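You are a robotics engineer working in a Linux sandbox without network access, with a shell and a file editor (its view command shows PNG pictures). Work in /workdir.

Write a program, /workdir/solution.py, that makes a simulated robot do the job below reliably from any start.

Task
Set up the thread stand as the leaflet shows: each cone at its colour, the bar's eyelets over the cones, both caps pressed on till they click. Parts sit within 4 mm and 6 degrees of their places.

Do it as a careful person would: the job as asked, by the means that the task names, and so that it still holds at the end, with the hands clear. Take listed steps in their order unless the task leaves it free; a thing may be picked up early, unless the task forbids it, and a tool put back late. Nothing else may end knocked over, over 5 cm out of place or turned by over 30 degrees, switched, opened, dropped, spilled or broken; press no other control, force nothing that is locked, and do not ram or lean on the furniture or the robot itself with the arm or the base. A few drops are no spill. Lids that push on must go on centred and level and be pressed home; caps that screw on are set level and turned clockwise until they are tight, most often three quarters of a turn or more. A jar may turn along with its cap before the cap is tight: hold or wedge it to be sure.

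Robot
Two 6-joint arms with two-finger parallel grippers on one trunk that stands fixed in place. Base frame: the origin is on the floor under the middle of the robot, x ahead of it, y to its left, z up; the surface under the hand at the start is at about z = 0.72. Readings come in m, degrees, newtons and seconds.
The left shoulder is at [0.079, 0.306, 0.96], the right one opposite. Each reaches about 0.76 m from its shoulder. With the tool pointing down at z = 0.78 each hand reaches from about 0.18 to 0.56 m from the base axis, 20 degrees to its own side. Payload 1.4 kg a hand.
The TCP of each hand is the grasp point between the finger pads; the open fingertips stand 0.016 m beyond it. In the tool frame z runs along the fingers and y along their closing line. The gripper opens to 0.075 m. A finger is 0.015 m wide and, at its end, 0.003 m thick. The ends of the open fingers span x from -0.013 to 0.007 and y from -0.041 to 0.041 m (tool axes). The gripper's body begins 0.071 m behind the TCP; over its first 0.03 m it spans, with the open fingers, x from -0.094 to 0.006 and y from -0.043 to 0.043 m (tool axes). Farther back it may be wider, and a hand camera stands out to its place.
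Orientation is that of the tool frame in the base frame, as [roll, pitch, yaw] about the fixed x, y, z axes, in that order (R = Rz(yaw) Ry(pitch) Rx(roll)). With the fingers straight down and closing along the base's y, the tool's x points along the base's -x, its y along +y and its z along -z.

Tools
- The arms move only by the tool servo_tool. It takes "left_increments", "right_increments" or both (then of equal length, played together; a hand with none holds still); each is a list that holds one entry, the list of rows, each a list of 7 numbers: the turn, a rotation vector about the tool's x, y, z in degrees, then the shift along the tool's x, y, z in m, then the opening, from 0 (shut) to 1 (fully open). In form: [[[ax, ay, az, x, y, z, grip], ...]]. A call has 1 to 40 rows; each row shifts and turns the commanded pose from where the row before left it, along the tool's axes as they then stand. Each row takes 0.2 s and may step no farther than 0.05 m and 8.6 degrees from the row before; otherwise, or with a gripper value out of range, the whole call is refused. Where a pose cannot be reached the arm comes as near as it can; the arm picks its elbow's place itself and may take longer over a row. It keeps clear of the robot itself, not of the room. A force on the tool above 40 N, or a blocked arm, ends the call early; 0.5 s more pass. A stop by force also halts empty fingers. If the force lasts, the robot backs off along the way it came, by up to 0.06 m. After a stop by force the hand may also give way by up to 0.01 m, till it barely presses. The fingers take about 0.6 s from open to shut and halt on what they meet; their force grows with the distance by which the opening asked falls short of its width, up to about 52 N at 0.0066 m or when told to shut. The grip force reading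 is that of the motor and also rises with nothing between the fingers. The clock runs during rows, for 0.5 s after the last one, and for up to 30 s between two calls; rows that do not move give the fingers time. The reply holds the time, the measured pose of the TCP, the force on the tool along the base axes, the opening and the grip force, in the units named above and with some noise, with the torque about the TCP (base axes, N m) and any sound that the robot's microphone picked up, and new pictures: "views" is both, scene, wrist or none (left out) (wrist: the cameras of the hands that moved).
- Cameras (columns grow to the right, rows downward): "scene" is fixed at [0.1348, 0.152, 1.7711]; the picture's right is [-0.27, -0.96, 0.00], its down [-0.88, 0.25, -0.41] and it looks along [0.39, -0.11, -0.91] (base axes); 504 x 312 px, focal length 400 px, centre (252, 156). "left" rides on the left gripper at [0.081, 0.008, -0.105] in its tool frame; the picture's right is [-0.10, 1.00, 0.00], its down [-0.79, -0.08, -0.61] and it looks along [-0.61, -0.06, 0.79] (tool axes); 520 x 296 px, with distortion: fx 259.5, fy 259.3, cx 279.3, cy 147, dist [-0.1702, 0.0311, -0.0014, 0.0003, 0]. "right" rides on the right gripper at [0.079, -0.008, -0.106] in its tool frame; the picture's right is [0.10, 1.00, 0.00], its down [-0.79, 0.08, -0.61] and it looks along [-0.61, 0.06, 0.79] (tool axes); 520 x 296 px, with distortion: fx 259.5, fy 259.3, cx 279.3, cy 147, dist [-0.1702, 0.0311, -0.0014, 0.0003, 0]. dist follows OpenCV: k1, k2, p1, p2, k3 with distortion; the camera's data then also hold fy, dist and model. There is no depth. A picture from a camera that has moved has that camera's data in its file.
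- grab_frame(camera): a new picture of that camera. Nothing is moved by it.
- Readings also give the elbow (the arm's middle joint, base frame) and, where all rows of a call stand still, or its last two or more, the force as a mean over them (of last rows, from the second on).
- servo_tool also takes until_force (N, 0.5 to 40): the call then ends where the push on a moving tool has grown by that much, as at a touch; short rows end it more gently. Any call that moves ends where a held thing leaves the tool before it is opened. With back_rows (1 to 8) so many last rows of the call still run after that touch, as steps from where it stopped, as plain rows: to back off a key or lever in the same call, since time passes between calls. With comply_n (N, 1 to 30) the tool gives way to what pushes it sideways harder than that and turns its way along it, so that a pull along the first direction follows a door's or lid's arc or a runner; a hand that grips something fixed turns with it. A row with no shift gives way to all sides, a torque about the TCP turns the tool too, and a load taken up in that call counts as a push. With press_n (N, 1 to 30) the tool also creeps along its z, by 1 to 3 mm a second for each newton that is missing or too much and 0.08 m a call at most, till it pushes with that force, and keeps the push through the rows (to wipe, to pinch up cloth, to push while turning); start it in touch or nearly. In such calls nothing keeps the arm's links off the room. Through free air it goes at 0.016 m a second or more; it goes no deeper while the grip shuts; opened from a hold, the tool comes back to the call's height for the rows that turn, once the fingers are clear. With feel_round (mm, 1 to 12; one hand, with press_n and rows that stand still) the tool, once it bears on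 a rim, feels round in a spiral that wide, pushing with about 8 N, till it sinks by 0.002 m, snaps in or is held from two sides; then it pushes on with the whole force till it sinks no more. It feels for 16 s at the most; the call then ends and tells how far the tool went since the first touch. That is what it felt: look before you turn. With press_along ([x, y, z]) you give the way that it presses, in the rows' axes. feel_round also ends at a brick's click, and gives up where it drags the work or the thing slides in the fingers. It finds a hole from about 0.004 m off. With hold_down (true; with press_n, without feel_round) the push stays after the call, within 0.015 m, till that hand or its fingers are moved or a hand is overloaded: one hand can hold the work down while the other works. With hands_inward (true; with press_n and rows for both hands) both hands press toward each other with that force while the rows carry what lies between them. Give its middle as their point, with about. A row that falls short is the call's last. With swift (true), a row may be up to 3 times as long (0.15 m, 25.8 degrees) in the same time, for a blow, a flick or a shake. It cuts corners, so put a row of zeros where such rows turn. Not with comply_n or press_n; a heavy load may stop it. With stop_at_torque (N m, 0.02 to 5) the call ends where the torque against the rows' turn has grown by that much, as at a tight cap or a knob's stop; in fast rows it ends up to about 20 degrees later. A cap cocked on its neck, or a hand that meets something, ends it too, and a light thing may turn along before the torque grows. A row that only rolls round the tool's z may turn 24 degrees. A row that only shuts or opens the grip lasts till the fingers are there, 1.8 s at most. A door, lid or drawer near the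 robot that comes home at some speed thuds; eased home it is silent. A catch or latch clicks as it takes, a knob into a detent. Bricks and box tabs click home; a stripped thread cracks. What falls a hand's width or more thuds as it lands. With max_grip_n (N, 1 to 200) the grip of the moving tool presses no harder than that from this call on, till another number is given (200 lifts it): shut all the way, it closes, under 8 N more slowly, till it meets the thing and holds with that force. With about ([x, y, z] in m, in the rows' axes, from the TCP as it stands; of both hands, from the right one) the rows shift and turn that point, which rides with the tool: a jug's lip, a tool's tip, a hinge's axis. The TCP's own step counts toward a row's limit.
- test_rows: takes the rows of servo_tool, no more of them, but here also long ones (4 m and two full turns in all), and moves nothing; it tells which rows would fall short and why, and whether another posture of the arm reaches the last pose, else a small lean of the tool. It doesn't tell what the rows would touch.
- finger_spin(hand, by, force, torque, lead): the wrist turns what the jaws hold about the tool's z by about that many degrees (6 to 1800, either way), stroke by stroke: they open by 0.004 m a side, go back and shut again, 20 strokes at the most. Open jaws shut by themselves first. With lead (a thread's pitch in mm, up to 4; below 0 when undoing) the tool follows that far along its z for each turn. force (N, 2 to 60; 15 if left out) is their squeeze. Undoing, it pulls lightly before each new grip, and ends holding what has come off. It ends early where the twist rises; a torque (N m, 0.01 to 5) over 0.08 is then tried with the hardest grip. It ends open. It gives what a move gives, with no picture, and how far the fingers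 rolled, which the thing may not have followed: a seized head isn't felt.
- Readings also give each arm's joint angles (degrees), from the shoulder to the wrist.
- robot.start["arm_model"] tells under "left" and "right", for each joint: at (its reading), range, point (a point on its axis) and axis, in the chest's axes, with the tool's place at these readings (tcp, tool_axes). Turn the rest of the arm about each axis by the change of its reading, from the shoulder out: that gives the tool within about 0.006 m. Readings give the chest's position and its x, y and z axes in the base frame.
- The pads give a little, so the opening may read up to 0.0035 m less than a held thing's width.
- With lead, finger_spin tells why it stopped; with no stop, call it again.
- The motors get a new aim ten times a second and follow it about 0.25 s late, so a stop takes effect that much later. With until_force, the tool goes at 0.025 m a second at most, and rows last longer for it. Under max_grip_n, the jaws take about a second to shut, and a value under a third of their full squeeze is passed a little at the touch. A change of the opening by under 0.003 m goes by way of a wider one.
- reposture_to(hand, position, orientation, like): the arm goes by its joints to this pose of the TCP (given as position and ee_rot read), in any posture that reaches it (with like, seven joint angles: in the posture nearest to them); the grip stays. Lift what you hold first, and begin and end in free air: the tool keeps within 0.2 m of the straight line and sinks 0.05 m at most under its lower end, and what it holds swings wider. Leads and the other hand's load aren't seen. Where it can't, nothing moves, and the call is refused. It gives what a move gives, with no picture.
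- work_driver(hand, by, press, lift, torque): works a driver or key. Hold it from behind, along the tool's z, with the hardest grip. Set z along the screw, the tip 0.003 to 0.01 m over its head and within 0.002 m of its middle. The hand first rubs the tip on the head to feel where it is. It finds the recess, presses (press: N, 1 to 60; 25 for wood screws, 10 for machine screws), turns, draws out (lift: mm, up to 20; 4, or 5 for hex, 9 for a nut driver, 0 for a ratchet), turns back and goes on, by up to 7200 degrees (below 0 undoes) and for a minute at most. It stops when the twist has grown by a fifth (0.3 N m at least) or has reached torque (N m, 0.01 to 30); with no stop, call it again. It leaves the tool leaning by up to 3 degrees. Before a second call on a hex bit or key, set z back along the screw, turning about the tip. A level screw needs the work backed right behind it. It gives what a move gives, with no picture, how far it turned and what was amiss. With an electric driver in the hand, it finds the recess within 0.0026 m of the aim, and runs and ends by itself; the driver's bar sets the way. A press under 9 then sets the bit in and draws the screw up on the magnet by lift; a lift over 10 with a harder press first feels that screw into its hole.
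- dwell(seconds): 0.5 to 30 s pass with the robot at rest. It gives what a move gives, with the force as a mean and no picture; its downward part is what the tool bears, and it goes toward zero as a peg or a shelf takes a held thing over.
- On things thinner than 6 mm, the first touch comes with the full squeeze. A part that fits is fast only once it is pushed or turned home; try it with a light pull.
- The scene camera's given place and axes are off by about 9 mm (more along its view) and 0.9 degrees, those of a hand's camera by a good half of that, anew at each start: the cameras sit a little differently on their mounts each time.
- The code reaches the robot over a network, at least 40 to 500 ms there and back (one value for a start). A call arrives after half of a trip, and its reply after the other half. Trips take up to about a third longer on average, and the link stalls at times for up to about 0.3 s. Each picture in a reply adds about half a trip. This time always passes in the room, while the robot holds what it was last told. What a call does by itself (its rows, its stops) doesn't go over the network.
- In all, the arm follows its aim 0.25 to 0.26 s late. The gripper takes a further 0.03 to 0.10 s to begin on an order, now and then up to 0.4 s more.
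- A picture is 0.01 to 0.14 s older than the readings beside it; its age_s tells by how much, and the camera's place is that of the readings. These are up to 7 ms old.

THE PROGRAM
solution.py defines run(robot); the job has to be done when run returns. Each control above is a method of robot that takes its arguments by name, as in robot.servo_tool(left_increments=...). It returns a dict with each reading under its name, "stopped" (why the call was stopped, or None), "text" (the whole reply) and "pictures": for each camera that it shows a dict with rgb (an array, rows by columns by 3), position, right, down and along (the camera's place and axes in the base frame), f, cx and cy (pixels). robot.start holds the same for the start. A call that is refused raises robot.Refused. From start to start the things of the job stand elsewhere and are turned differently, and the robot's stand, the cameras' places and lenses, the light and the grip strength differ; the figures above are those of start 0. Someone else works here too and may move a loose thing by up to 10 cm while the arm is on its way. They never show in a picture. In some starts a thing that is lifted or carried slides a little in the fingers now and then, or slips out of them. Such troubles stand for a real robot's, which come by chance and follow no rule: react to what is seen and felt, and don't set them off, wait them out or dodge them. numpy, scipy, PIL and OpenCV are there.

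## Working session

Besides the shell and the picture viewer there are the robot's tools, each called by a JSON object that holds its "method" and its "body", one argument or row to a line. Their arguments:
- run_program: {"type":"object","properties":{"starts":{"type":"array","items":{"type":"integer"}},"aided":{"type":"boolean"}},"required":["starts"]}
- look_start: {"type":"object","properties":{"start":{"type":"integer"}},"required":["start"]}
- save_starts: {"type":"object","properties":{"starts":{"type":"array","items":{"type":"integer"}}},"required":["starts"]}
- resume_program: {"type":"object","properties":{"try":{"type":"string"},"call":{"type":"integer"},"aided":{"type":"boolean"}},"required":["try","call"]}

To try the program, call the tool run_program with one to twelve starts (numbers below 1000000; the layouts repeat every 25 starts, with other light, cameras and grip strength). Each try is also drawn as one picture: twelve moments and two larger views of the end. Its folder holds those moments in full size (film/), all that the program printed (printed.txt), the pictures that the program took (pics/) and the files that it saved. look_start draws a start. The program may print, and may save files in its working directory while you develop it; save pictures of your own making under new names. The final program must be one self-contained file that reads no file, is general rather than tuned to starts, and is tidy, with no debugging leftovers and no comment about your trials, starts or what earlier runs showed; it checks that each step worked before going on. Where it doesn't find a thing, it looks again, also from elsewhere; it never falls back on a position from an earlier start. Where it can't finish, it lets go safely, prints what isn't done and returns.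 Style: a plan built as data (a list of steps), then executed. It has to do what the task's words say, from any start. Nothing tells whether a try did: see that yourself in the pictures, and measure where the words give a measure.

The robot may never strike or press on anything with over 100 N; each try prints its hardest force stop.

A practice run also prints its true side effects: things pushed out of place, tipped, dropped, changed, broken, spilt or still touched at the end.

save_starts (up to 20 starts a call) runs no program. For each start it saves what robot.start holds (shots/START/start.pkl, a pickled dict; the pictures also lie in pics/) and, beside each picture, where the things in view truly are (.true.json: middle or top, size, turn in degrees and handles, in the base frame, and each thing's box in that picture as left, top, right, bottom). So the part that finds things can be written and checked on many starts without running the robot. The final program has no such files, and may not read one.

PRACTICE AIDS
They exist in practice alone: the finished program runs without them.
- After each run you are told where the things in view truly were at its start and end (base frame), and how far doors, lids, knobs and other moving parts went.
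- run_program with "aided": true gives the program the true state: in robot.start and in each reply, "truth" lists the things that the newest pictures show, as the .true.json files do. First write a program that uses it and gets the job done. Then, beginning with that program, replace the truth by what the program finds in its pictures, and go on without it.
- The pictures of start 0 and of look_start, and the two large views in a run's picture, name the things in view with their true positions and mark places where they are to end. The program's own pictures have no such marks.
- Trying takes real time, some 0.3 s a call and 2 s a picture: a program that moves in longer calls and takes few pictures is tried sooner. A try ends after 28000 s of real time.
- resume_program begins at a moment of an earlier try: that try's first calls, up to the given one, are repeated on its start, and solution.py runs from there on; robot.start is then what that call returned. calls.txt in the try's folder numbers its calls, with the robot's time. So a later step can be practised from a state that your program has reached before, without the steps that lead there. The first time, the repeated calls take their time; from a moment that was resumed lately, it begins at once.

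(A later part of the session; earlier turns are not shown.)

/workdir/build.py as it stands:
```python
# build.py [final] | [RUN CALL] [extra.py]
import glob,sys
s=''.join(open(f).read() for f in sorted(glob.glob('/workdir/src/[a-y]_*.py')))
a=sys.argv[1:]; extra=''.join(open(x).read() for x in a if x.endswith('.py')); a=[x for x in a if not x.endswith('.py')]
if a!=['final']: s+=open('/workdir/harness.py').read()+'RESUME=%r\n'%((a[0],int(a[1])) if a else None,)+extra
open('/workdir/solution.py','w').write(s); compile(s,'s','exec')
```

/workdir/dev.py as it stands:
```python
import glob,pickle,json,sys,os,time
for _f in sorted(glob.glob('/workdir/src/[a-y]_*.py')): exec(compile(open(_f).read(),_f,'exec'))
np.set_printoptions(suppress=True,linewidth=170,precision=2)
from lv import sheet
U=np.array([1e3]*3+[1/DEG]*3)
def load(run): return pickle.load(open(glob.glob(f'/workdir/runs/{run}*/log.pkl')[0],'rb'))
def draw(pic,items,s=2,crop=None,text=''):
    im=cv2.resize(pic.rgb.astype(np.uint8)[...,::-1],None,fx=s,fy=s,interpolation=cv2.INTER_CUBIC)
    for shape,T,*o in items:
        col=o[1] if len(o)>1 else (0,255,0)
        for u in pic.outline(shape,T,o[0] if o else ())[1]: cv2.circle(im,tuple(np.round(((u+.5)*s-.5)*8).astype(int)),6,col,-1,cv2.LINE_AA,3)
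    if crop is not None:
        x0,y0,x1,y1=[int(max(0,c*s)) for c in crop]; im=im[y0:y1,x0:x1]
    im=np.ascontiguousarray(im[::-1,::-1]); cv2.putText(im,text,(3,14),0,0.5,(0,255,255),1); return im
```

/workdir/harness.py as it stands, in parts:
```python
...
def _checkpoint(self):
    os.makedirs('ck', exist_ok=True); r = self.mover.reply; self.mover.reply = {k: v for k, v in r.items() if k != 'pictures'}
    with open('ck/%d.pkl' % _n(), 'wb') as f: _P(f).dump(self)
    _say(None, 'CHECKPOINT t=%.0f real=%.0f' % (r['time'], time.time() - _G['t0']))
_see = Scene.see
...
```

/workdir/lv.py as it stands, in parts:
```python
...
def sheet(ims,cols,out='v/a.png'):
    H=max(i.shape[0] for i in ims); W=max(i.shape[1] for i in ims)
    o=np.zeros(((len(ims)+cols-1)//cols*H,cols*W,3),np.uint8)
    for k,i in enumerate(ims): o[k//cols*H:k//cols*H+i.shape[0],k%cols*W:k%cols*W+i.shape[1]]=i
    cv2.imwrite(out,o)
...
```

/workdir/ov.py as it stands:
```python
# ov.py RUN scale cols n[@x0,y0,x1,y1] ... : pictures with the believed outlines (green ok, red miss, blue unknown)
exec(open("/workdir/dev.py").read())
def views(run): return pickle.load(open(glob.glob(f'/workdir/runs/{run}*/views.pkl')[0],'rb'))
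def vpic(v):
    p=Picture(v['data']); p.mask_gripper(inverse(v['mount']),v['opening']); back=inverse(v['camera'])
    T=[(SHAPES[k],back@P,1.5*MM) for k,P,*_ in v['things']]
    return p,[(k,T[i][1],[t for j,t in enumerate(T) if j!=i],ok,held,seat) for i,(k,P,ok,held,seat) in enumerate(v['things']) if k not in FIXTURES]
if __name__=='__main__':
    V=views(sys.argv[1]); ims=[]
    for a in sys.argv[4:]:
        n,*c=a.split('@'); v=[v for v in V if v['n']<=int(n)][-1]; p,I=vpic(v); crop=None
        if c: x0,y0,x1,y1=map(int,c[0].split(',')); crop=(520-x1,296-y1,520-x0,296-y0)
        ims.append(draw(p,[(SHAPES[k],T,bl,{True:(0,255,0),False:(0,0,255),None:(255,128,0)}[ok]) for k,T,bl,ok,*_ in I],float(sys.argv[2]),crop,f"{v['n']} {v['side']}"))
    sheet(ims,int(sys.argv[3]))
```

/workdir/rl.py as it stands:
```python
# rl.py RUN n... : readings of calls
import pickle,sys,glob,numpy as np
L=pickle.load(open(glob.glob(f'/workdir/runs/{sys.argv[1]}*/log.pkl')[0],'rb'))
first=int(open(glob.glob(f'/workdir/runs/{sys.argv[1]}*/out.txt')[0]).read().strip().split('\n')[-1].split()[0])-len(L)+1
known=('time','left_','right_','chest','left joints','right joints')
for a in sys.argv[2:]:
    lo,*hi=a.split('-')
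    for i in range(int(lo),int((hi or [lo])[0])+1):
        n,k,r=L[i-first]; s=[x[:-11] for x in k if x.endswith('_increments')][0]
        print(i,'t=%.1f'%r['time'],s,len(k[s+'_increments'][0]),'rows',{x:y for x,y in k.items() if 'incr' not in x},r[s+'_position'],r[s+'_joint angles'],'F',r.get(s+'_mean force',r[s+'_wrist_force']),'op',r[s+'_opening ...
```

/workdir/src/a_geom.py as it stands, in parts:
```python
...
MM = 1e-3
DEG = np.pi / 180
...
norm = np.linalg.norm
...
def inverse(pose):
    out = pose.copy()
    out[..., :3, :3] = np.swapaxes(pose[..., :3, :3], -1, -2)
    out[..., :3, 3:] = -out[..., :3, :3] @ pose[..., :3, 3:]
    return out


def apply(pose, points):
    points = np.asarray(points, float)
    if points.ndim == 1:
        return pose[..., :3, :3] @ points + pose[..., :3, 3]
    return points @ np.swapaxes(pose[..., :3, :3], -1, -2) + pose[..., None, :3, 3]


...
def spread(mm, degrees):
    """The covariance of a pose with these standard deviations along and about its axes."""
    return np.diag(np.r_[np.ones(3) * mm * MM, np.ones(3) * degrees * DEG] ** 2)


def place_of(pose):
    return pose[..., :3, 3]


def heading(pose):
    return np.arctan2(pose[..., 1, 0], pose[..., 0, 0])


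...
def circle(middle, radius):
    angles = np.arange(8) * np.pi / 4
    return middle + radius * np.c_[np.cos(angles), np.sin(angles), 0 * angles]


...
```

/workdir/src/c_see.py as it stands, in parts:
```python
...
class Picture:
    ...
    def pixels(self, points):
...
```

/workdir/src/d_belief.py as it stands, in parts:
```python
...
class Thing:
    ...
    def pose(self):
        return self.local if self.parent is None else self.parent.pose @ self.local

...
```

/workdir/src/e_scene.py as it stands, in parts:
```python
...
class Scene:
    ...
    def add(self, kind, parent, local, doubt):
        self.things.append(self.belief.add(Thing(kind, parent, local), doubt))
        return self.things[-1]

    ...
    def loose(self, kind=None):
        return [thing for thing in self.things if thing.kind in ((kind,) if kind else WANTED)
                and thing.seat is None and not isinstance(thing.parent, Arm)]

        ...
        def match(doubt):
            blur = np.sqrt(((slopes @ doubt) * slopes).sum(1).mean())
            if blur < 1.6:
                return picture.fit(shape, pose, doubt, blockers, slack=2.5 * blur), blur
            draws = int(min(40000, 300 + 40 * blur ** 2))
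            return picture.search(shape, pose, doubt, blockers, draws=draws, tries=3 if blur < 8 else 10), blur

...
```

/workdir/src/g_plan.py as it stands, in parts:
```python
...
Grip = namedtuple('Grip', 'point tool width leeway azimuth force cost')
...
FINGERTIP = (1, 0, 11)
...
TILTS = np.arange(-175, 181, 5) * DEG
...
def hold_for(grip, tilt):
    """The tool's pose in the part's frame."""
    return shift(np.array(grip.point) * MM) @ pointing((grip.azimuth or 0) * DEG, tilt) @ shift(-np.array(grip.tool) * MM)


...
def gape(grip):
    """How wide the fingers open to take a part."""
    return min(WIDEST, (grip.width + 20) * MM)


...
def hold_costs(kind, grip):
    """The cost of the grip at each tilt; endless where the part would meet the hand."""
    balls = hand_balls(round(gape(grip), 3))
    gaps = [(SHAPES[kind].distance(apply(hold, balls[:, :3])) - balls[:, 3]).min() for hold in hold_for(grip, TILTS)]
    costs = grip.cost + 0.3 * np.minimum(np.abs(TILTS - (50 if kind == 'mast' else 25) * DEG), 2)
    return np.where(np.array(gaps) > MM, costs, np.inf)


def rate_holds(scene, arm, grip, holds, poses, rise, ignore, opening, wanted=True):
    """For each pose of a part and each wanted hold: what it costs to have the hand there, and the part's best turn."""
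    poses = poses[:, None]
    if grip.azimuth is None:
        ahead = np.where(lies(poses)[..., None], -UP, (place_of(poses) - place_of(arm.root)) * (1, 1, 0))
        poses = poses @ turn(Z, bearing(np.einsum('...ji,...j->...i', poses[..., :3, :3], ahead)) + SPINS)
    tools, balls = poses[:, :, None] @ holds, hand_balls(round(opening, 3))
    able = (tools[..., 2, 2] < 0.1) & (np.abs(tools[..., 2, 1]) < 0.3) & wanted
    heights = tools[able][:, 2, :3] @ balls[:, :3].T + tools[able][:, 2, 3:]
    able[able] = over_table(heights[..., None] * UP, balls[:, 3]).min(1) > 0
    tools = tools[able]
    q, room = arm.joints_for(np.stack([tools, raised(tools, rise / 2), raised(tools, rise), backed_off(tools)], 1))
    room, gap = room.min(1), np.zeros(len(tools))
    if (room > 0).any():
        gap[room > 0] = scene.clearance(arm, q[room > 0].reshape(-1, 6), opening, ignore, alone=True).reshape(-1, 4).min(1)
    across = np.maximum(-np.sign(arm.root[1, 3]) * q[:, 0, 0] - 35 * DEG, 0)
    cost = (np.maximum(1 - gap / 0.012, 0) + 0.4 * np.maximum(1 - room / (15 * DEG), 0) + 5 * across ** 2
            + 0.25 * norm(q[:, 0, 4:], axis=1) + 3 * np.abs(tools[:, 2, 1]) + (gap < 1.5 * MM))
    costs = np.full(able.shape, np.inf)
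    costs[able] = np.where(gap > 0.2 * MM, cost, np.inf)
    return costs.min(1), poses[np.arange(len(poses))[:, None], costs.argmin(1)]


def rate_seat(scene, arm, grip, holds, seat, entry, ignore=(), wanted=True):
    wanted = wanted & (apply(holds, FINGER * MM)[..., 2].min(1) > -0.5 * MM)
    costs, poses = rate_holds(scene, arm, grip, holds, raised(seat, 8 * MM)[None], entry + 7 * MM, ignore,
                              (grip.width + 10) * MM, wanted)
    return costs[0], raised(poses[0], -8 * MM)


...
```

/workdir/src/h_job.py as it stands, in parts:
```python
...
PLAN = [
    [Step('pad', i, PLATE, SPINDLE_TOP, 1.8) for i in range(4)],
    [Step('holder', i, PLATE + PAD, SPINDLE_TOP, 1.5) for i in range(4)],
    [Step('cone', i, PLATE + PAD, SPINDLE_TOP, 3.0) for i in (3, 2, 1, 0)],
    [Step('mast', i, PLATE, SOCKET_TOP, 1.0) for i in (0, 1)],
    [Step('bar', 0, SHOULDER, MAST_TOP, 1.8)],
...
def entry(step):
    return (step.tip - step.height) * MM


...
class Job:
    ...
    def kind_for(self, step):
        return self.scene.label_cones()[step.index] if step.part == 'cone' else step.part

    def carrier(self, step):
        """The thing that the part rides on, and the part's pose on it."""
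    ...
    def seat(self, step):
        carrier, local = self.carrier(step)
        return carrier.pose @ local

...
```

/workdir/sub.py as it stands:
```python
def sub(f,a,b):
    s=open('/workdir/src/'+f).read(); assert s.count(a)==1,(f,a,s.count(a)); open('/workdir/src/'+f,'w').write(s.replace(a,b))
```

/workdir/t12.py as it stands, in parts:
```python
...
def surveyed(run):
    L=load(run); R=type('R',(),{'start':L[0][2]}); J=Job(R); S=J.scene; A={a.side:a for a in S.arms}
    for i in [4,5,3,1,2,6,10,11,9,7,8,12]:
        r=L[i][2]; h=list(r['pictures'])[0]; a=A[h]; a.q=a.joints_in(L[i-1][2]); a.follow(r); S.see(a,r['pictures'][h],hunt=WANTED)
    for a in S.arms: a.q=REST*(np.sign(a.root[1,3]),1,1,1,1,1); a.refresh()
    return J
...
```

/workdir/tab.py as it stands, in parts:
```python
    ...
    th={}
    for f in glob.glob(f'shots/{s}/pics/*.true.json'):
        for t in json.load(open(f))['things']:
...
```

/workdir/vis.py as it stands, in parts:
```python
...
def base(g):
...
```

```bash
cd /workdir; python - <<'EOF'
from sub import sub
sub('g_plan.py',"+ 0.25 * norm(q[:, 0, 4:], axis=1) + 3","+ 0.25 * norm(q[:, 0, 4:], axis=1) * (grip.azimuth is None) + 3")
import json,glob,numpy as np
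for s in range(25):
    T={}
    for f in glob.glob(f'shots/{s}/pics/*.true.json'):
        for t in json.load(open(f))['things']: T[(t['name'],tuple(t['centre']))]=t
    R=[(round(min(np.hypot(c[0]-.079,c[1]-y) for y in(.306,-.306)),3),n,c[:2]) for n,c in T]
    R.sort(reverse=True)
    print(s,len(T),[(float(r),n.split()[-1]) for r,n,c in R[:3]],'near',[(float(r),n.split()[-1]) for r,n,c in R[-2:]],'bar',[(c[:2],t['yaw']) for (n,c),t in T.items() if 'bar' in n])
EOF
export OMP_NUM_THREADS=1; (python t12.py 008_start0 009_start13 009_start19 > /tmp/a.txt 2>&1 &) ; python t12.py 009_start4 009_start7 009_start8 009_start9 2>&1 | grep bar| sed 's/  */ /g'; sleep 5; cat /tmp/a.txt | grep bar| sed 's/  */ /g'
```

```text
0 16 [(0.61, 'pad'), (0.546, 'mast'), (0.535, 'mast')] near [(0.285, 'cone'), (0.275, 'pad')] bar [((0.389, 0.1), -82.0)]
1 16 [(0.566, 'holder'), (0.531, 'holder'), (0.512, 'mast')] near [(0.248, 'pad'), (0.236, 'pad')] bar [((0.343, 0.024), -91.0)]
2 16 [(0.612, 'holder'), (0.602, 'mast'), (0.585, 'mast')] near [(0.322, 'cone'), (0.283, 'pad')] bar [((0.379, 0.012), -90.0)]
3 16 [(0.617, 'pad'), (0.542, 'holder'), (0.529, 'mast')] near [(0.274, 'cap'), (0.272, 'cone')] bar [((0.335, 0.013), -89.0)]
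4 16 [(0.607, 'pad'), (0.534, 'mast'), (0.527, 'mast')] near [(0.289, 'pad'), (0.287, 'holder')] bar [((0.399, -0.005), -84.0)]
5 16 [(0.592, 'holder'), (0.561, 'mast'), (0.552, 'pad')] near [(0.241, 'holder'), (0.217, 'cap')] bar [((0.346, 0.022), -95.0)]
6 16 [(0.631, 'holder'), (0.615, 'mast'), (0.603, 'mast')] near [(0.333, 'cone'), (0.316, 'holder')] bar [((0.375, -0.035), -87.0)]
7 16 [(0.671, 'holder'), (0.598, 'holder'), (0.592, 'pad')] near [(0.327, 'holder'), (0.264, 'cone')] bar [((0.389, 0.038), -84.0)]
8 16 [(0.617, 'pad'), (0.614, 'pad'), (0.558, 'holder')] near [(0.254, 'cone'), (0.232, 'holder')] bar [((0.34, -0.12), -88.0)]
9 16 [(0.713, 'holder'), (0.689, 'mast'), (0.652, 'mast')] near [(0.358, 'cone'), (0.319, 'cap')] bar [((0.444, 0.07), -90.0)]
10 16 [(0.52, 'mast'), (0.507, 'mast'), (0.487, 'pad')] near [(0.252, 'cone'), (0.228, 'holder')] bar [((0.348, 0.041), -95.0)]
11 16 [(0.617, 'mast'), (0.616, 'mast'), (0.611, 'holder')] near [(0.306, 'cone'), (0.29, 'pad')] bar [((0.392, -0.014), -86.0)]
12 16 [(0.663, 'holder'), (0.583, 'pad'), (0.568, 'mast')] near [(0.33, 'cone'), (0.308, 'cone')] bar [((0.386, 0.011), -91.0)]
13 16 [(0.678, 'holder'), (0.604, 'pad'), (0.597, 'mast')] near [(0.354, 'cone'), (0.308, 'cap')] bar [((0.437, 0.029), 95.0)]
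14 16 [(0.6, 'mast'), (0.59, 'holder'), (0.586, 'holder')] near [(0.33, 'cap'), (0.297, 'pad')] bar [((0.395, 0.052), -90.0)]
15 16 [(0.653, 'holder'), (0.599, 'mast'), (0.598, 'mast')] near [(0.307, 'cone'), (0.286, 'holder')] bar [((0.394, 0.019), 89.0)]
16 16 [(0.626, 'holder'), (0.605, 'holder'), (0.587, 'mast')] near [(0.302, 'pad'), (0.301, 'pad')] bar [((0.379, 0.036), 96.0)]
17 16 [(0.596, 'pad'), (0.594, 'mast'), (0.588, 'mast')] near [(0.297, 'holder'), (0.294, 'pad')] bar [((0.396, 0.039), -97.0)]
18 16 [(0.605, 'holder'), (0.58, 'holder'), (0.565, 'holder')] near [(0.305, 'pad'), (0.299, 'cone')] bar [((0.388, 0.035), -94.0)]
19 16 [(0.671, 'pad'), (0.667, 'mast'), (0.637, 'mast')] near [(0.358, 'cap'), (0.356, 'holder')] bar [((0.43, 0.011), 79.0)]
20 16 [(0.628, 'pad'), (0.571, 'holder'), (0.533, 'mast')] near [(0.288, 'cone'), (0.287, 'pad')] bar [((0.401, 0.025), -91.0)]
21 16 [(0.538, 'mast'), (0.537, 'mast'), (0.523, 'holder')] near [(0.33, 'pad'), (0.287, 'cone')] bar [((0.376, 0.025), -89.0)]
22 16 [(0.596, 'pad'), (0.562, 'holder'), (0.482, 'mast')] near [(0.276, 'pad'), (0.259, 'cone')] bar [((0.344, 0.02), -90.0)]
23 16 [(0.59, 'holder'), (0.585, 'holder'), (0.555, 'pad')] near [(0.246, 'pad'), (0.243, 'pad')] bar [((0.339, 0.007), -96.0)]
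24 16 [(0.649, 'pad'), (0.618, 'holder'), (0.546, 'mast')] near [(0.31, 'cone'), (0.297, 'pad')] bar [((0.396, -0.039), 95.0)]
 bar 0 r 2 c0.66 t35 0s ;
 bar 0 l 3 c0.55 t25 0s ;
 bar 0 r c0.11 t45 0s ;
 bar 0 l 3 c0.55 t35 0s ;
 bar 0 l 3 c0.52 t25 0s ;
 bar 0 RELAY l c0.96 t25 1s (array([0.44, 0.32, 0.72]), 0); bar 0 l 3 c0.55 t35 0s ;
 bar 0 RELAY l c1.01 t25 1s (array([0.51, 0.23, 0.72]), 0); bar 0 l 3 c0.60 t45 0s ;
```

```bash
cd /workdir; cat > t18.py <<'EOF'
__name__='x'; exec(open("t12.py").read())
for run in sys.argv[1:]:
    J=surveyed(run); S=J.scene
    for stage in PLAN[:4]:
        for step in stage:
            t=(S.loose(J.kind_for(step)) or [S.add(J.kind_for(step),None,np.eye(4),spread(0,0))])[0]; t.parent,t.local=J.carrier(step); t.seat=step; J.seated[step.part,step.index]=t
    step=PLAN[4][0]; bar=S.loose('bar')[0]; print(run,place_of(S.base.pose),place_of(bar.pose),heading(bar.pose)/DEG)
    for arm in S.arms:
        for y,az in [(0,90),(0,-90),(-56,90),(56,-90),(-94,90),(94,-90),(-15,90),(15,-90)]:
            g=Grip((0,y,8.5),FINGERTIP,22,(3,1.5),az,200,0); H=hold_for(g,TILTS); hc=hold_costs('bar',g)
            a=rate_seat(S,arm,g,H,J.seat(step),entry(step),[bar])[0]; b=rate_holds(S,arm,g,H,bar.pose[None],0.03,[bar],gape(g))[0][0]
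            if np.isfinite(a+hc).any(): print('  ',arm.side,y,az,'seat',TILTS[np.isfinite(a+hc)][[0,-1]]/DEG,'%.2f'%a.min(),'pick',TILTS[np.isfinite(b)][[0,-1]]/DEG if np.isfinite(b).any() else None,'total %.2f'%(a+b+hc).min())
EOF
export OMP_NUM_THREADS=1; (python t18.py 008_start0 009_start13 009_start19 > /tmp/a.txt 2>&1 &) ; python t18.py 009_start4 009_start7 009_start9 2>&1 ; sleep 5; cat /tmp/a.txt
```

```text
009_start4 [0.5  0.02 0.72] [ 0.42 -0.    0.72] 6.541748772803454
   right 0 90 seat [75. 75.] 0.00 pick [-10.  50.] total inf
   right -56 90 seat [60. 80.] 0.00 pick [-20.  45.] total inf
   right -94 90 seat [60. 80.] 0.03 pick [-30.  50.] total inf
   right -15 90 seat [60. 75.] 0.00 pick [-10.  50.] total inf
   left 0 -90 seat [75. 75.] 0.00 pick [-5. 50.] total inf
   left 56 -90 seat [55. 75.] 0.02 pick [-15.  50.] total inf
   left 94 -90 seat [65. 70.] 0.38 pick [-25.  50.] total inf
   left -15 90 seat [-40. -40.] 0.37 pick None total inf
   left 15 -90 seat [55. 75.] 0.00 pick [-10.  50.] total inf
009_start7 [0.5  0.02 0.72] [0.41 0.04 0.72] 5.414569801323575
   right 0 90 seat [75. 75.] 0.00 pick [ 0. 50.] total inf
   right -56 90 seat [60. 80.] 0.00 pick [-15.  50.] total inf
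   right -94 90 seat [60. 80.] 0.05 pick [-20.  50.] total inf
   right -15 90 seat [60. 75.] 0.00 pick [-5. 50.] total inf
   left 0 90 seat [-35. -35.] 0.37 pick None total inf
   left 0 -90 seat [75. 75.] 0.00 pick [-15.  50.] total inf
   left 56 -90 seat [50. 75.] 0.00 pick [-30.  50.] total 0.80
   left 94 -90 seat [50. 75.] 0.17 pick [-35.  50.] total 0.94
   left 15 -90 seat [50. 75.] 0.00 pick [-20.  50.] total 0.87
009_start9 [0.55 0.06 0.72] [0.47 0.06 0.72] -0.9137673831880219
   right -56 90 seat [75. 90.] 0.25 pick [ 5. 50.] total inf
   right -94 90 seat [80. 80.] 0.32 pick [ 0. 50.] total inf
008_start0 [0.5  0.02 0.72] [0.41 0.1  0.72] 7.983475098164291
   right 0 90 seat [75. 75.] 0.00 pick [15. 50.] total inf
   right -56 90 seat [60. 80.] 0.00 pick [ 0. 50.] total inf
   right -94 90 seat [60. 80.] 0.03 pick [-5. 50.] total inf
   right -15 90 seat [60. 75.] 0.00 pick [10. 50.] total inf
   left 0 -90 seat [75. 75.] 0.00 pick [-25.  50.] total inf
   left 56 -90 seat [55. 75.] 0.00 pick [-35.  50.] total inf
   left 94 -90 seat [55. 75.] 0.28 pick [-40.  50.] total inf
   left -15 90 seat [-40. -40.] 0.37 pick None total inf
   left 15 -90 seat [55. 75.] 0.00 pick [-30.  50.] total inf
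009_start13 [0.54 0.07 0.72] [0.4  0.02 0.72] -174.46000711663072
   right -56 90 seat [75. 90.] 0.24 pick None total inf
   right -94 90 seat [80. 80.] 0.31 pick None total inf
009_start19 [ 0.55 -0.02  0.72] [0.4  0.02 0.72] 169.2622473333376
   left 0 -90 seat [75. 75.] 0.32 pick [-45.  -5.] total inf
   left 15 -90 seat [75. 75.] 0.35 pick [-45. -10.] total inf
```

```bash
cd /workdir; python build.py; python -m pyflakes solution.py 2>/dev/null | head
```

```text
(no output)
```

{"method": "run_program", "body": {
  "starts": [38,27]
}}

```text
start 38: the program ran to its end; ended at 1020 s after 312 calls; force stops 0; side effects: none; picture: runs/016_start38/film.png
truly, at the start (base frame, m): cone pad middle [0.542, -0.227, 0.724], turned -6.0 degrees; cone holder middle [0.445, -0.313, 0.735], turned -15.0 degrees; thread cone middle [0.549, 0.332, 0.767], turned 54.0 degrees; cone pad middle [0.467, -0.386, 0.724], turned -122.0 degrees; cone holder middle [0.459, -0.159, 0.735], turned -57.0 degrees; thread cone middle [0.426, 0.374, 0.767], turned 22.0 degrees; cone pad middle [0.682, -0.266, 0.724], turned -34.0 degrees; cone holder middle [0.611, -0.206, 0.735], turned 112.0 degrees; thread cone middle [0.462, 0.21, 0.767], turned 16.0 degrees; cone pad middle [0.546, -0.139, 0.724], turned -24.0 degrees; cone holder middle [0.748, -0.197, 0.735], turned 100.0 degrees; thread cone middle [0.54, 0.418, 0.767], turned -35.0 degrees; mast middle [0.663, 0.43, 0.817], turned -8.0 degrees; mast middle [0.653, 0.358, 0.817], turned -8.0 degrees; guide bar middle [0.437, 0.029, 0.726], turned 95.0 degrees; mast cap middle [0.38, -0.37, 0.728], turned 83.0 degrees
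truly, at the end (base frame, m): cone pad middle [0.557, 0.108, 0.738], turned 42.0 degrees; thread cone middle [0.557, 0.181, 0.789], turned 37.0 degrees; cone pad middle [0.556, -0.042, 0.738], turned -79.0 degrees; thread cone middle [0.557, 0.107, 0.789], turned -11.0 degrees; cone pad middle [0.557, 0.033, 0.738], turned 7.0 degrees; thread cone middle [0.556, 0.03, 0.789], turned 1.0 degrees; cone pad middle [0.556, 0.182, 0.738], turned 29.0 degrees; thread cone middle [0.556, -0.043, 0.789], turned -68.0 degrees; mast middle [0.612, -0.005, 0.827], turned -50.0 degrees; mast middle [0.612, 0.145, 0.827], turned -30.0 degrees; guide bar middle [0.588, 0.069, 0.905], turned -90.0 degrees; mast cap middle [0.612, 0.145, 0.92], turned 168.0 degrees; mast cap middle [0.612, -0.005, 0.92], turned 111.0 degrees; iron heat dial middle [0.539, 0.62, 0.94], turned to 0.0 degrees (shut 0.0, open 270.0); iron middle [0.524, 0.619, 0.936], turned 0.0 degrees; mast block middle [0.657, 0.394, 0.738], turned -98.0 degrees
truly, parts that move: iron heat dial turns from 0 (shut) to 270 (open) degrees: 0 at the start, 0 to 0 on the way, 0 at the end

start 27: the program ran to its end; ended at 685 s after 211 calls; force stops 0; side effects: none; picture: runs/016_start27/film.png
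truly, at the start (base frame, m): cone pad middle [0.425, -0.199, 0.724], turned -139.0 degrees; cone holder middle [0.651, -0.293, 0.735], turned -144.0 degrees; thread cone middle [0.491, 0.273, 0.767], turned 1.0 degrees; cone pad middle [0.361, -0.329, 0.724], turned 29.0 degrees; cone holder middle [0.55, -0.347, 0.735], turned -19.0 degrees; thread cone middle [0.405, 0.323, 0.767], turned 53.0 degrees; cone pad middle [0.576, -0.423, 0.724], turned -63.0 degrees; cone holder middle [0.495, -0.194, 0.735], turned 93.0 degrees; thread cone middle [0.384, 0.202, 0.767], turned 138.0 degrees; cone pad middle [0.454, -0.31, 0.724], turned -11.0 degrees; cone holder middle [0.687, -0.235, 0.735], turned -23.0 degrees; thread cone middle [0.49, 0.386, 0.767], turned -3.0 degrees; mast middle [0.678, 0.366, 0.817], turned -11.0 degrees; mast middle [0.664, 0.296, 0.817], turned -11.0 degrees; guide bar middle [0.379, 0.012, 0.726], turned -90.0 degrees; mast cap middle [0.374, -0.446, 0.728], turned 54.0 degrees
truly, at the end (base frame, m): cone pad middle [0.506, 0.057, 0.738], turned -114.0 degrees; thread cone middle [0.506, 0.132, 0.789], turned -16.0 degrees; cone pad middle [0.506, -0.017, 0.738], turned 67.0 degrees; thread cone middle [0.507, 0.057, 0.789], turned 22.0 degrees; cone pad middle [0.506, -0.092, 0.738], turned -26.0 degrees; thread cone middle [0.507, -0.019, 0.789], turned 119.0 degrees; cone pad middle [0.507, 0.133, 0.738], turned 42.0 degrees; thread cone middle [0.507, -0.094, 0.789], turned -55.0 degrees; mast middle [0.563, 0.095, 0.827], turned -38.0 degrees; mast middle [0.563, -0.055, 0.827], turned -45.0 degrees; guide bar middle [0.537, 0.02, 0.905], turned -90.0 degrees; mast cap middle [0.563, -0.055, 0.92], turned 112.0 degrees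; mast cap middle [0.563, 0.095, 0.92], turned -60.0 degrees; iron heat dial middle [0.489, 0.57, 0.94], turned to 0.0 degrees (shut 0.0, open 270.0); iron middle [0.474, 0.569, 0.936], turned 0.0 degrees
truly, parts that move: iron heat dial turns from 0 (shut) to 270 (open) degrees: 0 at the start, 0 to 0 on the way, 0 at the end
```

```bash
cd /workdir; cat > sm.py <<'EOF'
# sm.py RUN... : short summary of out.txt
import sys,glob,re
for a in sys.argv[1:]:
  for d in sorted(glob.glob(f'/workdir/runs/{a}*')):
    L=open(d+'/out.txt').read().split('\n'); print('#####',d.split('/')[-1],L[-2]); cur=None; out=[]
    for l in L:
        w=l.split(' ',2)
        if len(w)<2: continue
        k=w[1]
        if k=='==':
            m=re.match(r"(\d+) == \('(\w+)', (\d)\) (\S+).* (right|left) (\(.*\)) cost (\S+) tilt (\d+)",l)
            out.append(f"\n{m[1]} {m[2]}{m[3]} {m[5][0]} {'' if m[4]=='direct' else 'RELAY '}c{m[7]} t{m[8]} "+(l[l.index('lean'):]+' ' if not l.endswith(('lean 0','lean 1')) else ''))
        elif k in('grasp','aim','engage','lower','press'): out.append(k[0])
        elif k=='held':
            v=[float(x) for x in re.findall(r'-?\d+\.?\d*(?:e-?\d+)?',l.split('[')[1])]
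            if 'True' not in l or max(map(abs,v))>1.5: out.append(' {'+l+'} ')
        elif k=='seated':
            v=[float(x) for x in re.findall(r'-?\d+\.?\d*(?:e-?\d+)?',l.split('[')[1])]
            if 'True' not in l or max(map(abs,v))>1.6: out.append(' {'+l+'} ')
        elif k in('CHECKPOINT','opening','view','END'): pass
        elif 'snap' in l: out.append('*')
        else: out.append(' {'+l[:200]+'} ')
    s=''.join(out).split('\n'); print(' | '.join(x for x in s if x))
EOF
python sm.py 016
```

```text
##### 016_start27 211 END real=782
 {11    misses [('red cone', 0.32, 119, 0.5, 1.0)]}  | 15 pad0 r c0.45 t40 gg {21 held True [ 1.69 -0.25  0.87 -2.07 -1.35 -0.  ]} aael | 27 pad1 r c0.30 t30 gaaael | 39 pad2 r c0.23 t25 gaaael | 51 pad3 r c0.23 t25 gaaeel | 63 holder0 r c0.20 t40 gaael | 74 holder1 r c0.06 t30 gael | 84 holder2 r c0.02 t25 gael | 94 holder3 r c0.22 t50 gaael | 105 cone3 l c0.14 t35 ggaeel | 118 cone2 l c0.01 t25 gael | 128 cone1 l c0.01 t25 gael | 138 cone0 l c0.01 t25 gael | 148 mast0 l c0.02 t50 gaaaaael | 162 mast1 l c0.02 t50 gaaael | 174 bar0 l c0.66 t30 gaael | 185 cap0 r c0.69 t50 ga {193 held None [-0.   -0.    0.   -0.   -0.    0.01]} el*p | 198 cap1 r c0.33 t40 gael*p
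##### 016_start38 312 END real=1167
15 pad0 l c0.58 t45 gael | 25 pad1 r c0.45 t40  {27    misses [('pad', 0.12, 81, 5.0, -1), ('pad', 0.14, 34, 14.8, -1), ('pad', 0.06, 81, 0.6, 1.0)]}  {28 MISHAP the pad is not where it was}  {28 seek pad [ 0.67 -0.27  0.72]}  {29 look at [ 0.67 -0.27  0.74] right 0 [ 0.48 -0.28  0.93]}  {30 look at [ 0.67 -0.27  0.74] right 60 [ 0.53 -0.4   0.93]}  {31 look at [ 0.67 -0.27  0.74] right -60 [ 0.5  -0.18  0.93]}  {32 look at [ 0.61 -0.3   0.72] right -30 [ 0.49 -0.25  0.85]}  {34 look at [ 0.61 -0.3   0.72] right -30 [ 0.49 -0.25  0.85]}  {36 look at [ 0.61 -0.3   0.72] right -30 [ 0.49 -0.25  0.85]}  {37 found True [(array([ 0.53, -0.23,  0.72]), np.float64(0.044285595138581185), 8), (array([ 0.46, -0.39,  0.72]), np.float64(0.0085743177756064), 6), (array([ 0.61, -0.3 ,  0.72]), np.float64(0.02871}  | 37 pad1 r c0.47 t45 g {42 held True [0.1  0.35 0.26 1.66 0.26 0.03]} ael | 47 pad2 r c0.30 t30 gaaaaael | 61 pad3 r c0.27 t30  {63    misses [('holder', 0.75, 95, 1.9, 1.0), ('holder', 0.83, 95, 1.0, 1.0)]} g {64    misses [('holder', 0.77, 95, 1.2, 1.0), ('holder', 0.81, 95, 0.7, 1.0)]} ggggg {68 MISHAP the fingers did not get round the pad}  | 68 pad3 r c0.85 t35  {69    misses [('holder', 0.34, 96, 0.9, 1.0), ('holder', 0.43, 64, 0.6, 1.0)]}  {70    misses [('holder', 0.44, 41, 0.6, 0.57)]} gggggg {78    misses [('holder', 0.43, 51, 2.2, 0.92)]}  {78 held True [ 2.33  0.22  1.9  -3.89 -2.37  0.11]} aellp {84 mishap in fit: the pad does not go home}  {85 mishap in fit: the pad lies badly in the hand}  {85 mishap in fit: the pad lies badly in the hand}  {85 MISHAP the pad lies badly in the hand} ll {90    misses [('holder', 0.79, 96, 0.7, 1.0), ('holder', 0.44, 62, 0.3, 1.0)]}  | 90 pad3 r c0.27 t25  {91    misses [('holder', 0.28, 96,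 0.6, 1.0), ('holder', 0.37, 57, 0.3, 0.83)]}  {92    misses [('holder', 0.49, 43, 0.4, 0.66)]} g {93    misses [('holder', 0.47, 36, 0.4, 0.55)]} ggggg {97 MISHAP the fingers did not get round the pad}  | 97 pad3 r c0.73 t25 gg {103    misses [('holder', 0.37, 36, 1.8, 0.68)]} a {105    misses [('holder', 0.3, 33, 1.8, 0.73)]} el | 108 holder0 l c0.50 t35  {110    misses [('holder', 0.77, 95, 0.5, 1.0)]}  {111    misses [('holder', 0.44, 33, 0.6, 0.68)]} gaaaael | 122 holder1 r c0.13 t40  {124    misses [('holder', 0.38, 39, 0.7, 0.7)]} gaaaaaeeaaaaaee {143 watch [0.47 0.29 0.88] 0.33049812831599523 [ 0.11  0.76 -3.98]}  {143 watched [ 0.14  0.78 -3.93]} aeel {150 seek holder [ 0.7  -0.19  0.74]}  {152 look at [ 0.7  -0.19  0.74] right 0 [ 0.48 -0.23  0.98]}  {152    misses [('holder', 0.34, 55, 0.6, 0.84)]}  {153 look at [ 0.7  -0.19  0.74] right 60 [ 0.57 -0.36  0.89]}  {154 look at [ 0.7  -0.19  0.74] right -60 [ 0.49 -0.15  0.89]}  {159 look at [ 0.43 -0.32  0.73] right -30 [ 0.33 -0.28  0.88]}  {161 look at [ 0.43 -0.32  0.73] right -30 [ 0.33 -0.28  0.88]}  {163 look at [ 0.43 -0.32  0.73] right -30 [ 0.33 -0.28  0.88]}  {164 found True [(array([ 0.73, -0.2 ,  0.73]), np.float64(0.03302008929041212), 34), (array([ 0.43, -0.32,  0.73]), np.float64(0.035991700164526935), 1)]}  | 164 holder2 r c0.28 t50 g {169 held True [ 1.56  0.03  0.72  0.08  0.18 -0.  ]} ael | 174 holder3 r c0.51 t25 gael | 184 cone3 l c0.17 t35 gael | 195 cone2 l c0.07 t30 gggael {207 seated True [-0.55 -1.65  0.05 -0.09 -0.09  0.  ]}  | 207 cone1 l c0.05 t25 ggael | 218 cone0 l c0.05 t25 gael | 228 mast0 l c0.05 t50 gael | 238 mast1 l c0.05 t50 ggaaaaeel | 253 bar0 l RELAY c0.96 t25 gl | 262 bar0 l c0.55 t35 gael | 272 cap1 r c0.27 t45 gggael*p | 287 cap0 r RELAY c0.98 t25 ggl | 296 cap0 l c0.57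 t35 ggaa {306    misses [('bar', 0.71, 182, 0.8, 0.76)]} el*p
```

View /workdir/runs/016_start38/film.png

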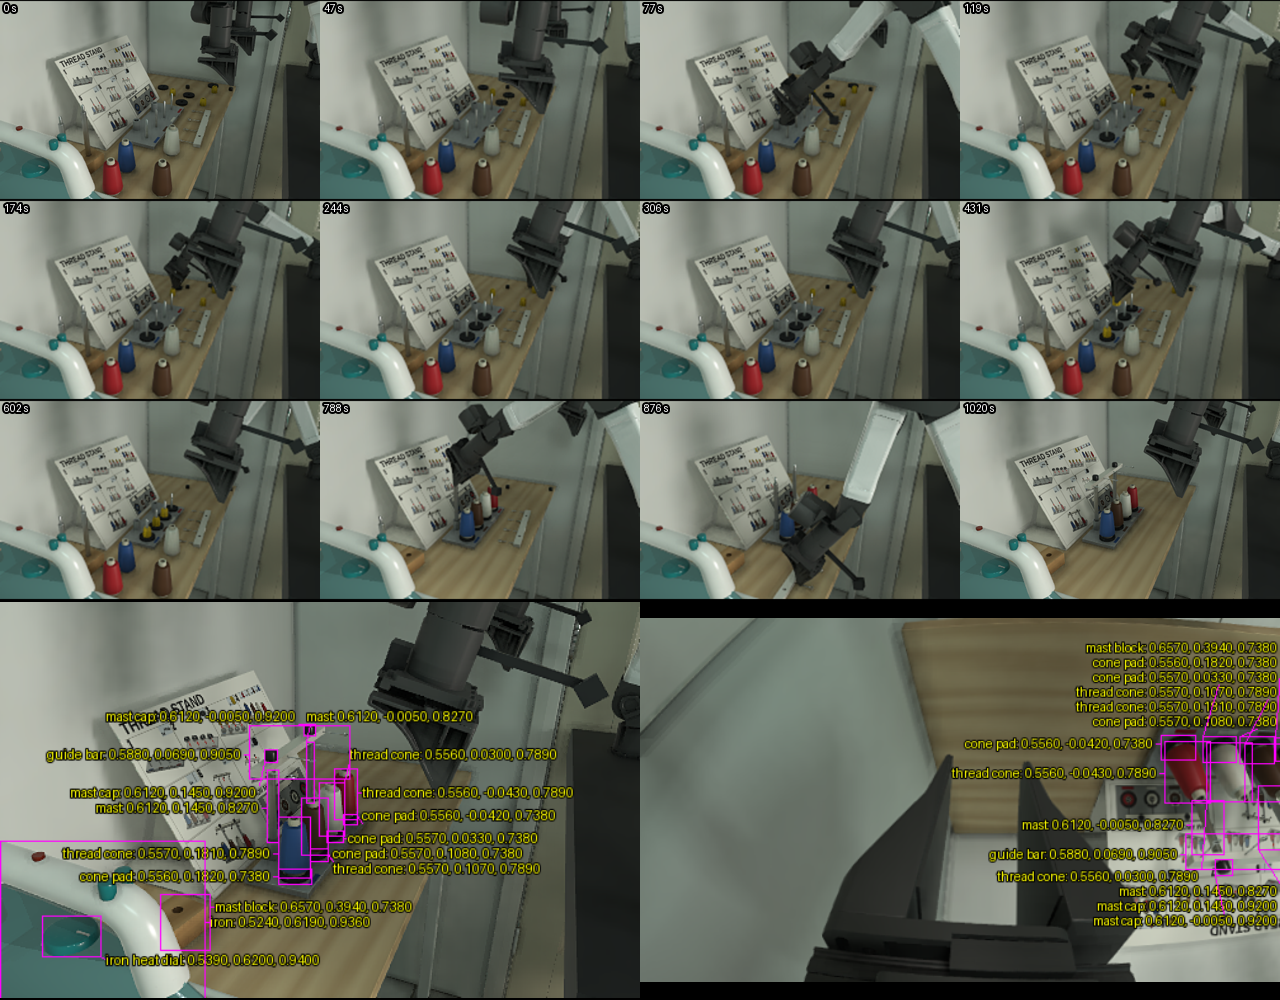

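```bash
cd /workdir; awk '$1>=47 && $1<=106' runs/016_start38/out.txt | grep -v CHECK | cut -c1-150; python rl.py 016_start38 63-68 | cut -c1-220
```

```text
47 seated True [-0.02  0.2   0.11 -0.09 -0.08  0.  ]
47 == ('pad', 2) direct right (0, 0, 7.8) cost 0.30 tilt 30 [ 0.61 -0.3   0.72] lean 0
49 grasp off [-1.17 -0.27  0.65]
50 opening 48.599999999999994
52 held True [ 0.62  0.02  0.4  -0.39 -0.02  0.01]
53 aim [-2.49 -0.14 -4.78] 0.7 deg
54 aim [2.03 0.85 5.11] 0.2 deg
55 aim [-2.98 -3.7  -5.1 ] 1.1 deg
56 aim [ 0.01  3.4  -0.69] 0.5 deg
57 aim [-2.08  0.36 -5.27] 0.9 deg
58 held True [-0.09  0.02  0.1  -0.04  0.02  0.  ]
58 engage [-0.29 -0.85 -7.52]
59 lower [-0.38  0.86  2.05]
61 seated True [-0.04  0.31 -0.07  0.05 -0.07 -0.  ]
61 == ('pad', 3) direct right (0, 0, 7.8) cost 0.27 tilt 30 [ 0.46 -0.39  0.72] lean 0
63    misses [('holder', 0.75, 95, 1.9, 1.0), ('holder', 0.83, 95, 1.0, 1.0)]
63 grasp off [2.01 5.96 3.69]
64    misses [('holder', 0.77, 95, 1.2, 1.0), ('holder', 0.81, 95, 0.7, 1.0)]
64 grasp off [-3.03  6.38  0.55]
65 grasp off [-4.04  6.26  0.52]
66 grasp off [-3.89  6.98  0.79]
67 grasp off [-3.65  7.27  0.74]
68 grasp off [-4.02  6.61  0.47]
68 MISHAP the fingers did not get round the pad
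68 == ('pad', 3) direct right (0, 0, 7.8) cost 0.85 tilt 35 [ 0.46 -0.4   0.72] lean 0
69    misses [('holder', 0.34, 96, 0.9, 1.0), ('holder', 0.43, 64, 0.6, 1.0)]
70    misses [('holder', 0.44, 41, 0.6, 0.57)]
70 grasp off [2.92 3.55 2.95]
71 grasp off [-3.83  3.95  0.49]
72 grasp off [-2.91  2.98  0.27]
73 grasp off [-3.34  4.12  0.59]
74 grasp off [-3.91  3.35  0.33]
75 grasp off [-3.    4.18  0.61]
76 opening 49.0
78    misses [('holder', 0.43, 51, 2.2, 0.92)]
78 held True [ 2.33  0.22  1.9  -3.89 -2.37  0.11]
79 aim [ 0.21 -0.67 -0.8 ] 0.1 deg
80 held True [-0.42 -0.3   0.39 -1.04  0.17  0.02]
80 engage [-0.89  0.64 -8.72]
81 lower [-0.25  0.27  4.63]
82 lower [0.66 1.25 5.2 ]
83 press 8 [542.26 -47.26 735.85] [4.9, 2.9, 9.4]
84 mishap in fit: the pad does not go home
85 mishap in fit: the pad lies badly in the hand
85 mishap in fit: the pad lies badly in the hand
85 MISHAP the pad lies badly in the hand
87 lower [0.89 3.81 5.03]
88 lower [1.21 3.56 4.89]
90    misses [('holder', 0.79, 96, 0.7, 1.0), ('holder', 0.44, 62, 0.3, 1.0)]
90 == ('pad', 3) direct right (0, 0, 7.8) cost 0.27 tilt 25 [ 0.46 -0.39  0.72] lean 0
91    misses [('holder', 0.28, 96, 0.6, 1.0), ('holder', 0.37, 57, 0.3, 0.83)]
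92    misses [('holder', 0.49, 43, 0.4, 0.66)]
92 grasp off [2.44 5.61 4.48]
93    misses [('holder', 0.47, 36, 0.4, 0.55)]
93 grasp off [-0.53  6.96  0.09]
94 grasp off [-3.62  7.69  0.24]
95 grasp off [-3.31  8.63  0.33]
96 grasp off [-2.97  9.03  0.49]
97 grasp off [-2.52  9.46  0.49]
97 MISHAP the fingers did not get round the pad
97 == ('pad', 3) direct right (0, 0, 7.8) cost 0.73 tilt 25 [ 0.46 -0.39  0.72] lean 0
99 grasp off [2.87 2.11 1.68]
100 grasp off [-0.88  2.01  0.36]
101 opening 48.4
103    misses [('holder', 0.37, 36, 1.8, 0.68)]
103 held True [ 0.59  0.02  0.45 -0.29 -0.23  0.02]
104 aim [ 1.05 -0.89  0.75] 0.2 deg
105    misses [('holder', 0.3, 33, 1.8, 0.73)]
105 held True [-0.04  0.01  0.1   0.02 -0.   -0.01]
105 engage [ 0.09 -0.04 -6.75]
106 lower [-0.98  1.19  1.18]
63 t=218.0 right 12 rows {'views': 'wrist'} [0.4631, -0.3841, 0.7464] [-11.4, 34.8, 0.0, 123.4, -11.3, 91.1, 0.5] F [-5.0, 4.6, 4.2] op 0.0709 0.0 []
64 t=221.4 right 11 rows {'views': 'wrist'} [0.4581, -0.3839, 0.7427] [-12.2, 35.1, 0.0, 123.5, -10.5, 88.8, -1.7] F [-7.7, 5.7, 7.2] op 0.071 0.0 []
65 t=227.1 right 11 rows {'views': 'wrist'} [0.4573, -0.3849, 0.7425] [-12.4, 35.2, 0.0, 123.1, -9.7, 88.8, -1.7] F [-10.1, 8.1, 9.5] op 0.0709 0.0 []
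66 t=230.2 right 11 rows {'views': 'wrist'} [0.4577, -0.3845, 0.7425] [-12.3, 35.3, 0.0, 122.3, -8.5, 88.7, -1.5] F [-10.2, 7.1, 9.0] op 0.0709 0.0 []
67 t=233.6 right 12 rows {'views': 'wrist'} [0.458, -0.3842, 0.7422] [-12.2, 35.5, 0.0, 121.9, -7.8, 89.0, -1.2] F [-11.4, 8.6, 10.3] op 0.0709 0.1 []
68 t=237.0 right 12 rows {'views': 'wrist'} [0.4577, -0.385, 0.7419] [-12.3, 35.7, 0.0, 121.6, -7.4, 89.0, -1.8] F [-12.6, 9.1, 13.1] op 0.0709 0.1 []
```

```bash
cd /workdir; python ov.py 016_start38 1.25 2 62 63 64 66 69 76
```

```text
(no output)
```

View /workdir/v/a.png

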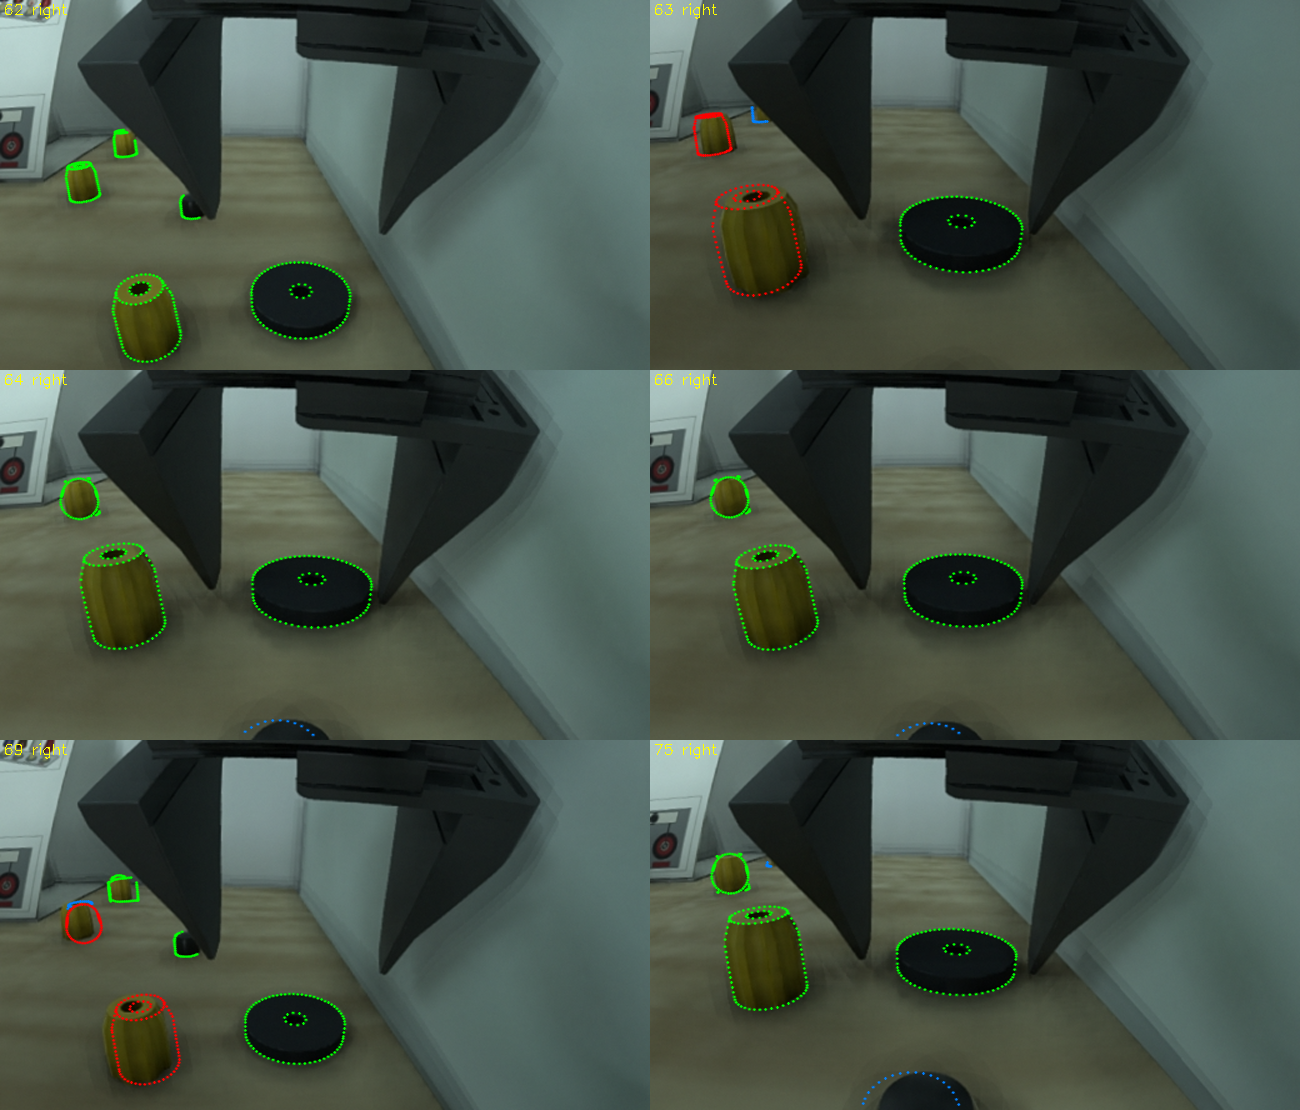

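```bash
cd /workdir; cat > t19.py <<'EOF'
__name__='x'; exec(open("ov.py").read())
V=views('016_start38'); ims=[]
for n in (62,63,66,3):
    v=[v for v in V if v['n']<=n][-1]; p,I=vpic(v); B=[T for k,T,*_ in I if k=='base'][0]
    im=cv2.resize(np.clip((p.rgb/255)**.7*255*1.2,0,255).astype(np.uint8)[...,::-1],None,fx=1.6,fy=1.6,interpolation=cv2.INTER_CUBIC)
    def line(a,b,c):
        P=apply(B,np.linspace(a,b,25)*MM); P=P[(P[:,2]>.02)&(np.abs(P[:,:2]).max(1)<1.3*P[:,2])]
        for u in p.pixels(P): cv2.circle(im,tuple(np.round(((u+.5)*1.6-.5)*8).astype(int)),8,c,-1,cv2.LINE_AA,3)
    line((-195,-505,0),(290,-505,0),(0,255,0)); line((290,-505,0),(290,0,0),(0,255,0)); line((295,-520,0),(295,-520,300),(0,0,255))
    ims.append(np.ascontiguousarray(im[::-1,::-1]))
    T=inverse(B)@inverse(v['mount']); print(n,place_of(T)/MM,apply(T,np.array([(-94,-43,-71),(-94,43,-71),(7,-59,-50),(7,59,-50),(-55,38,-41),(-55,-38,-41)])*MM)[:,1]/MM)
sheet(ims,2)
EOF
python t19.py
```

```text
62 [-105.   -449.11   69.88] [-501.2  -417.35 -499.73 -384.68 -418.06 -492.17]
63 [ -93.05 -452.18   21.61] [-504.88 -421.12 -502.76 -387.83 -421.56 -495.58]
66 [ -98.38 -451.78   18.66] [-506.3  -421.95 -504.97 -389.24 -421.77 -496.31]Traceback (most recent call last):
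  File "/workdir/t19.py", line 4, in <module>
    v=[v for v in V if v['n']<=n][-1]; p,I=vpic(v); B=[T for k,T,*_ in I if k=='base'][0]
      ~~~~~~~~~~~~~~~~~~~~~~~~~~~^^^^
IndexError: list index out of range
```

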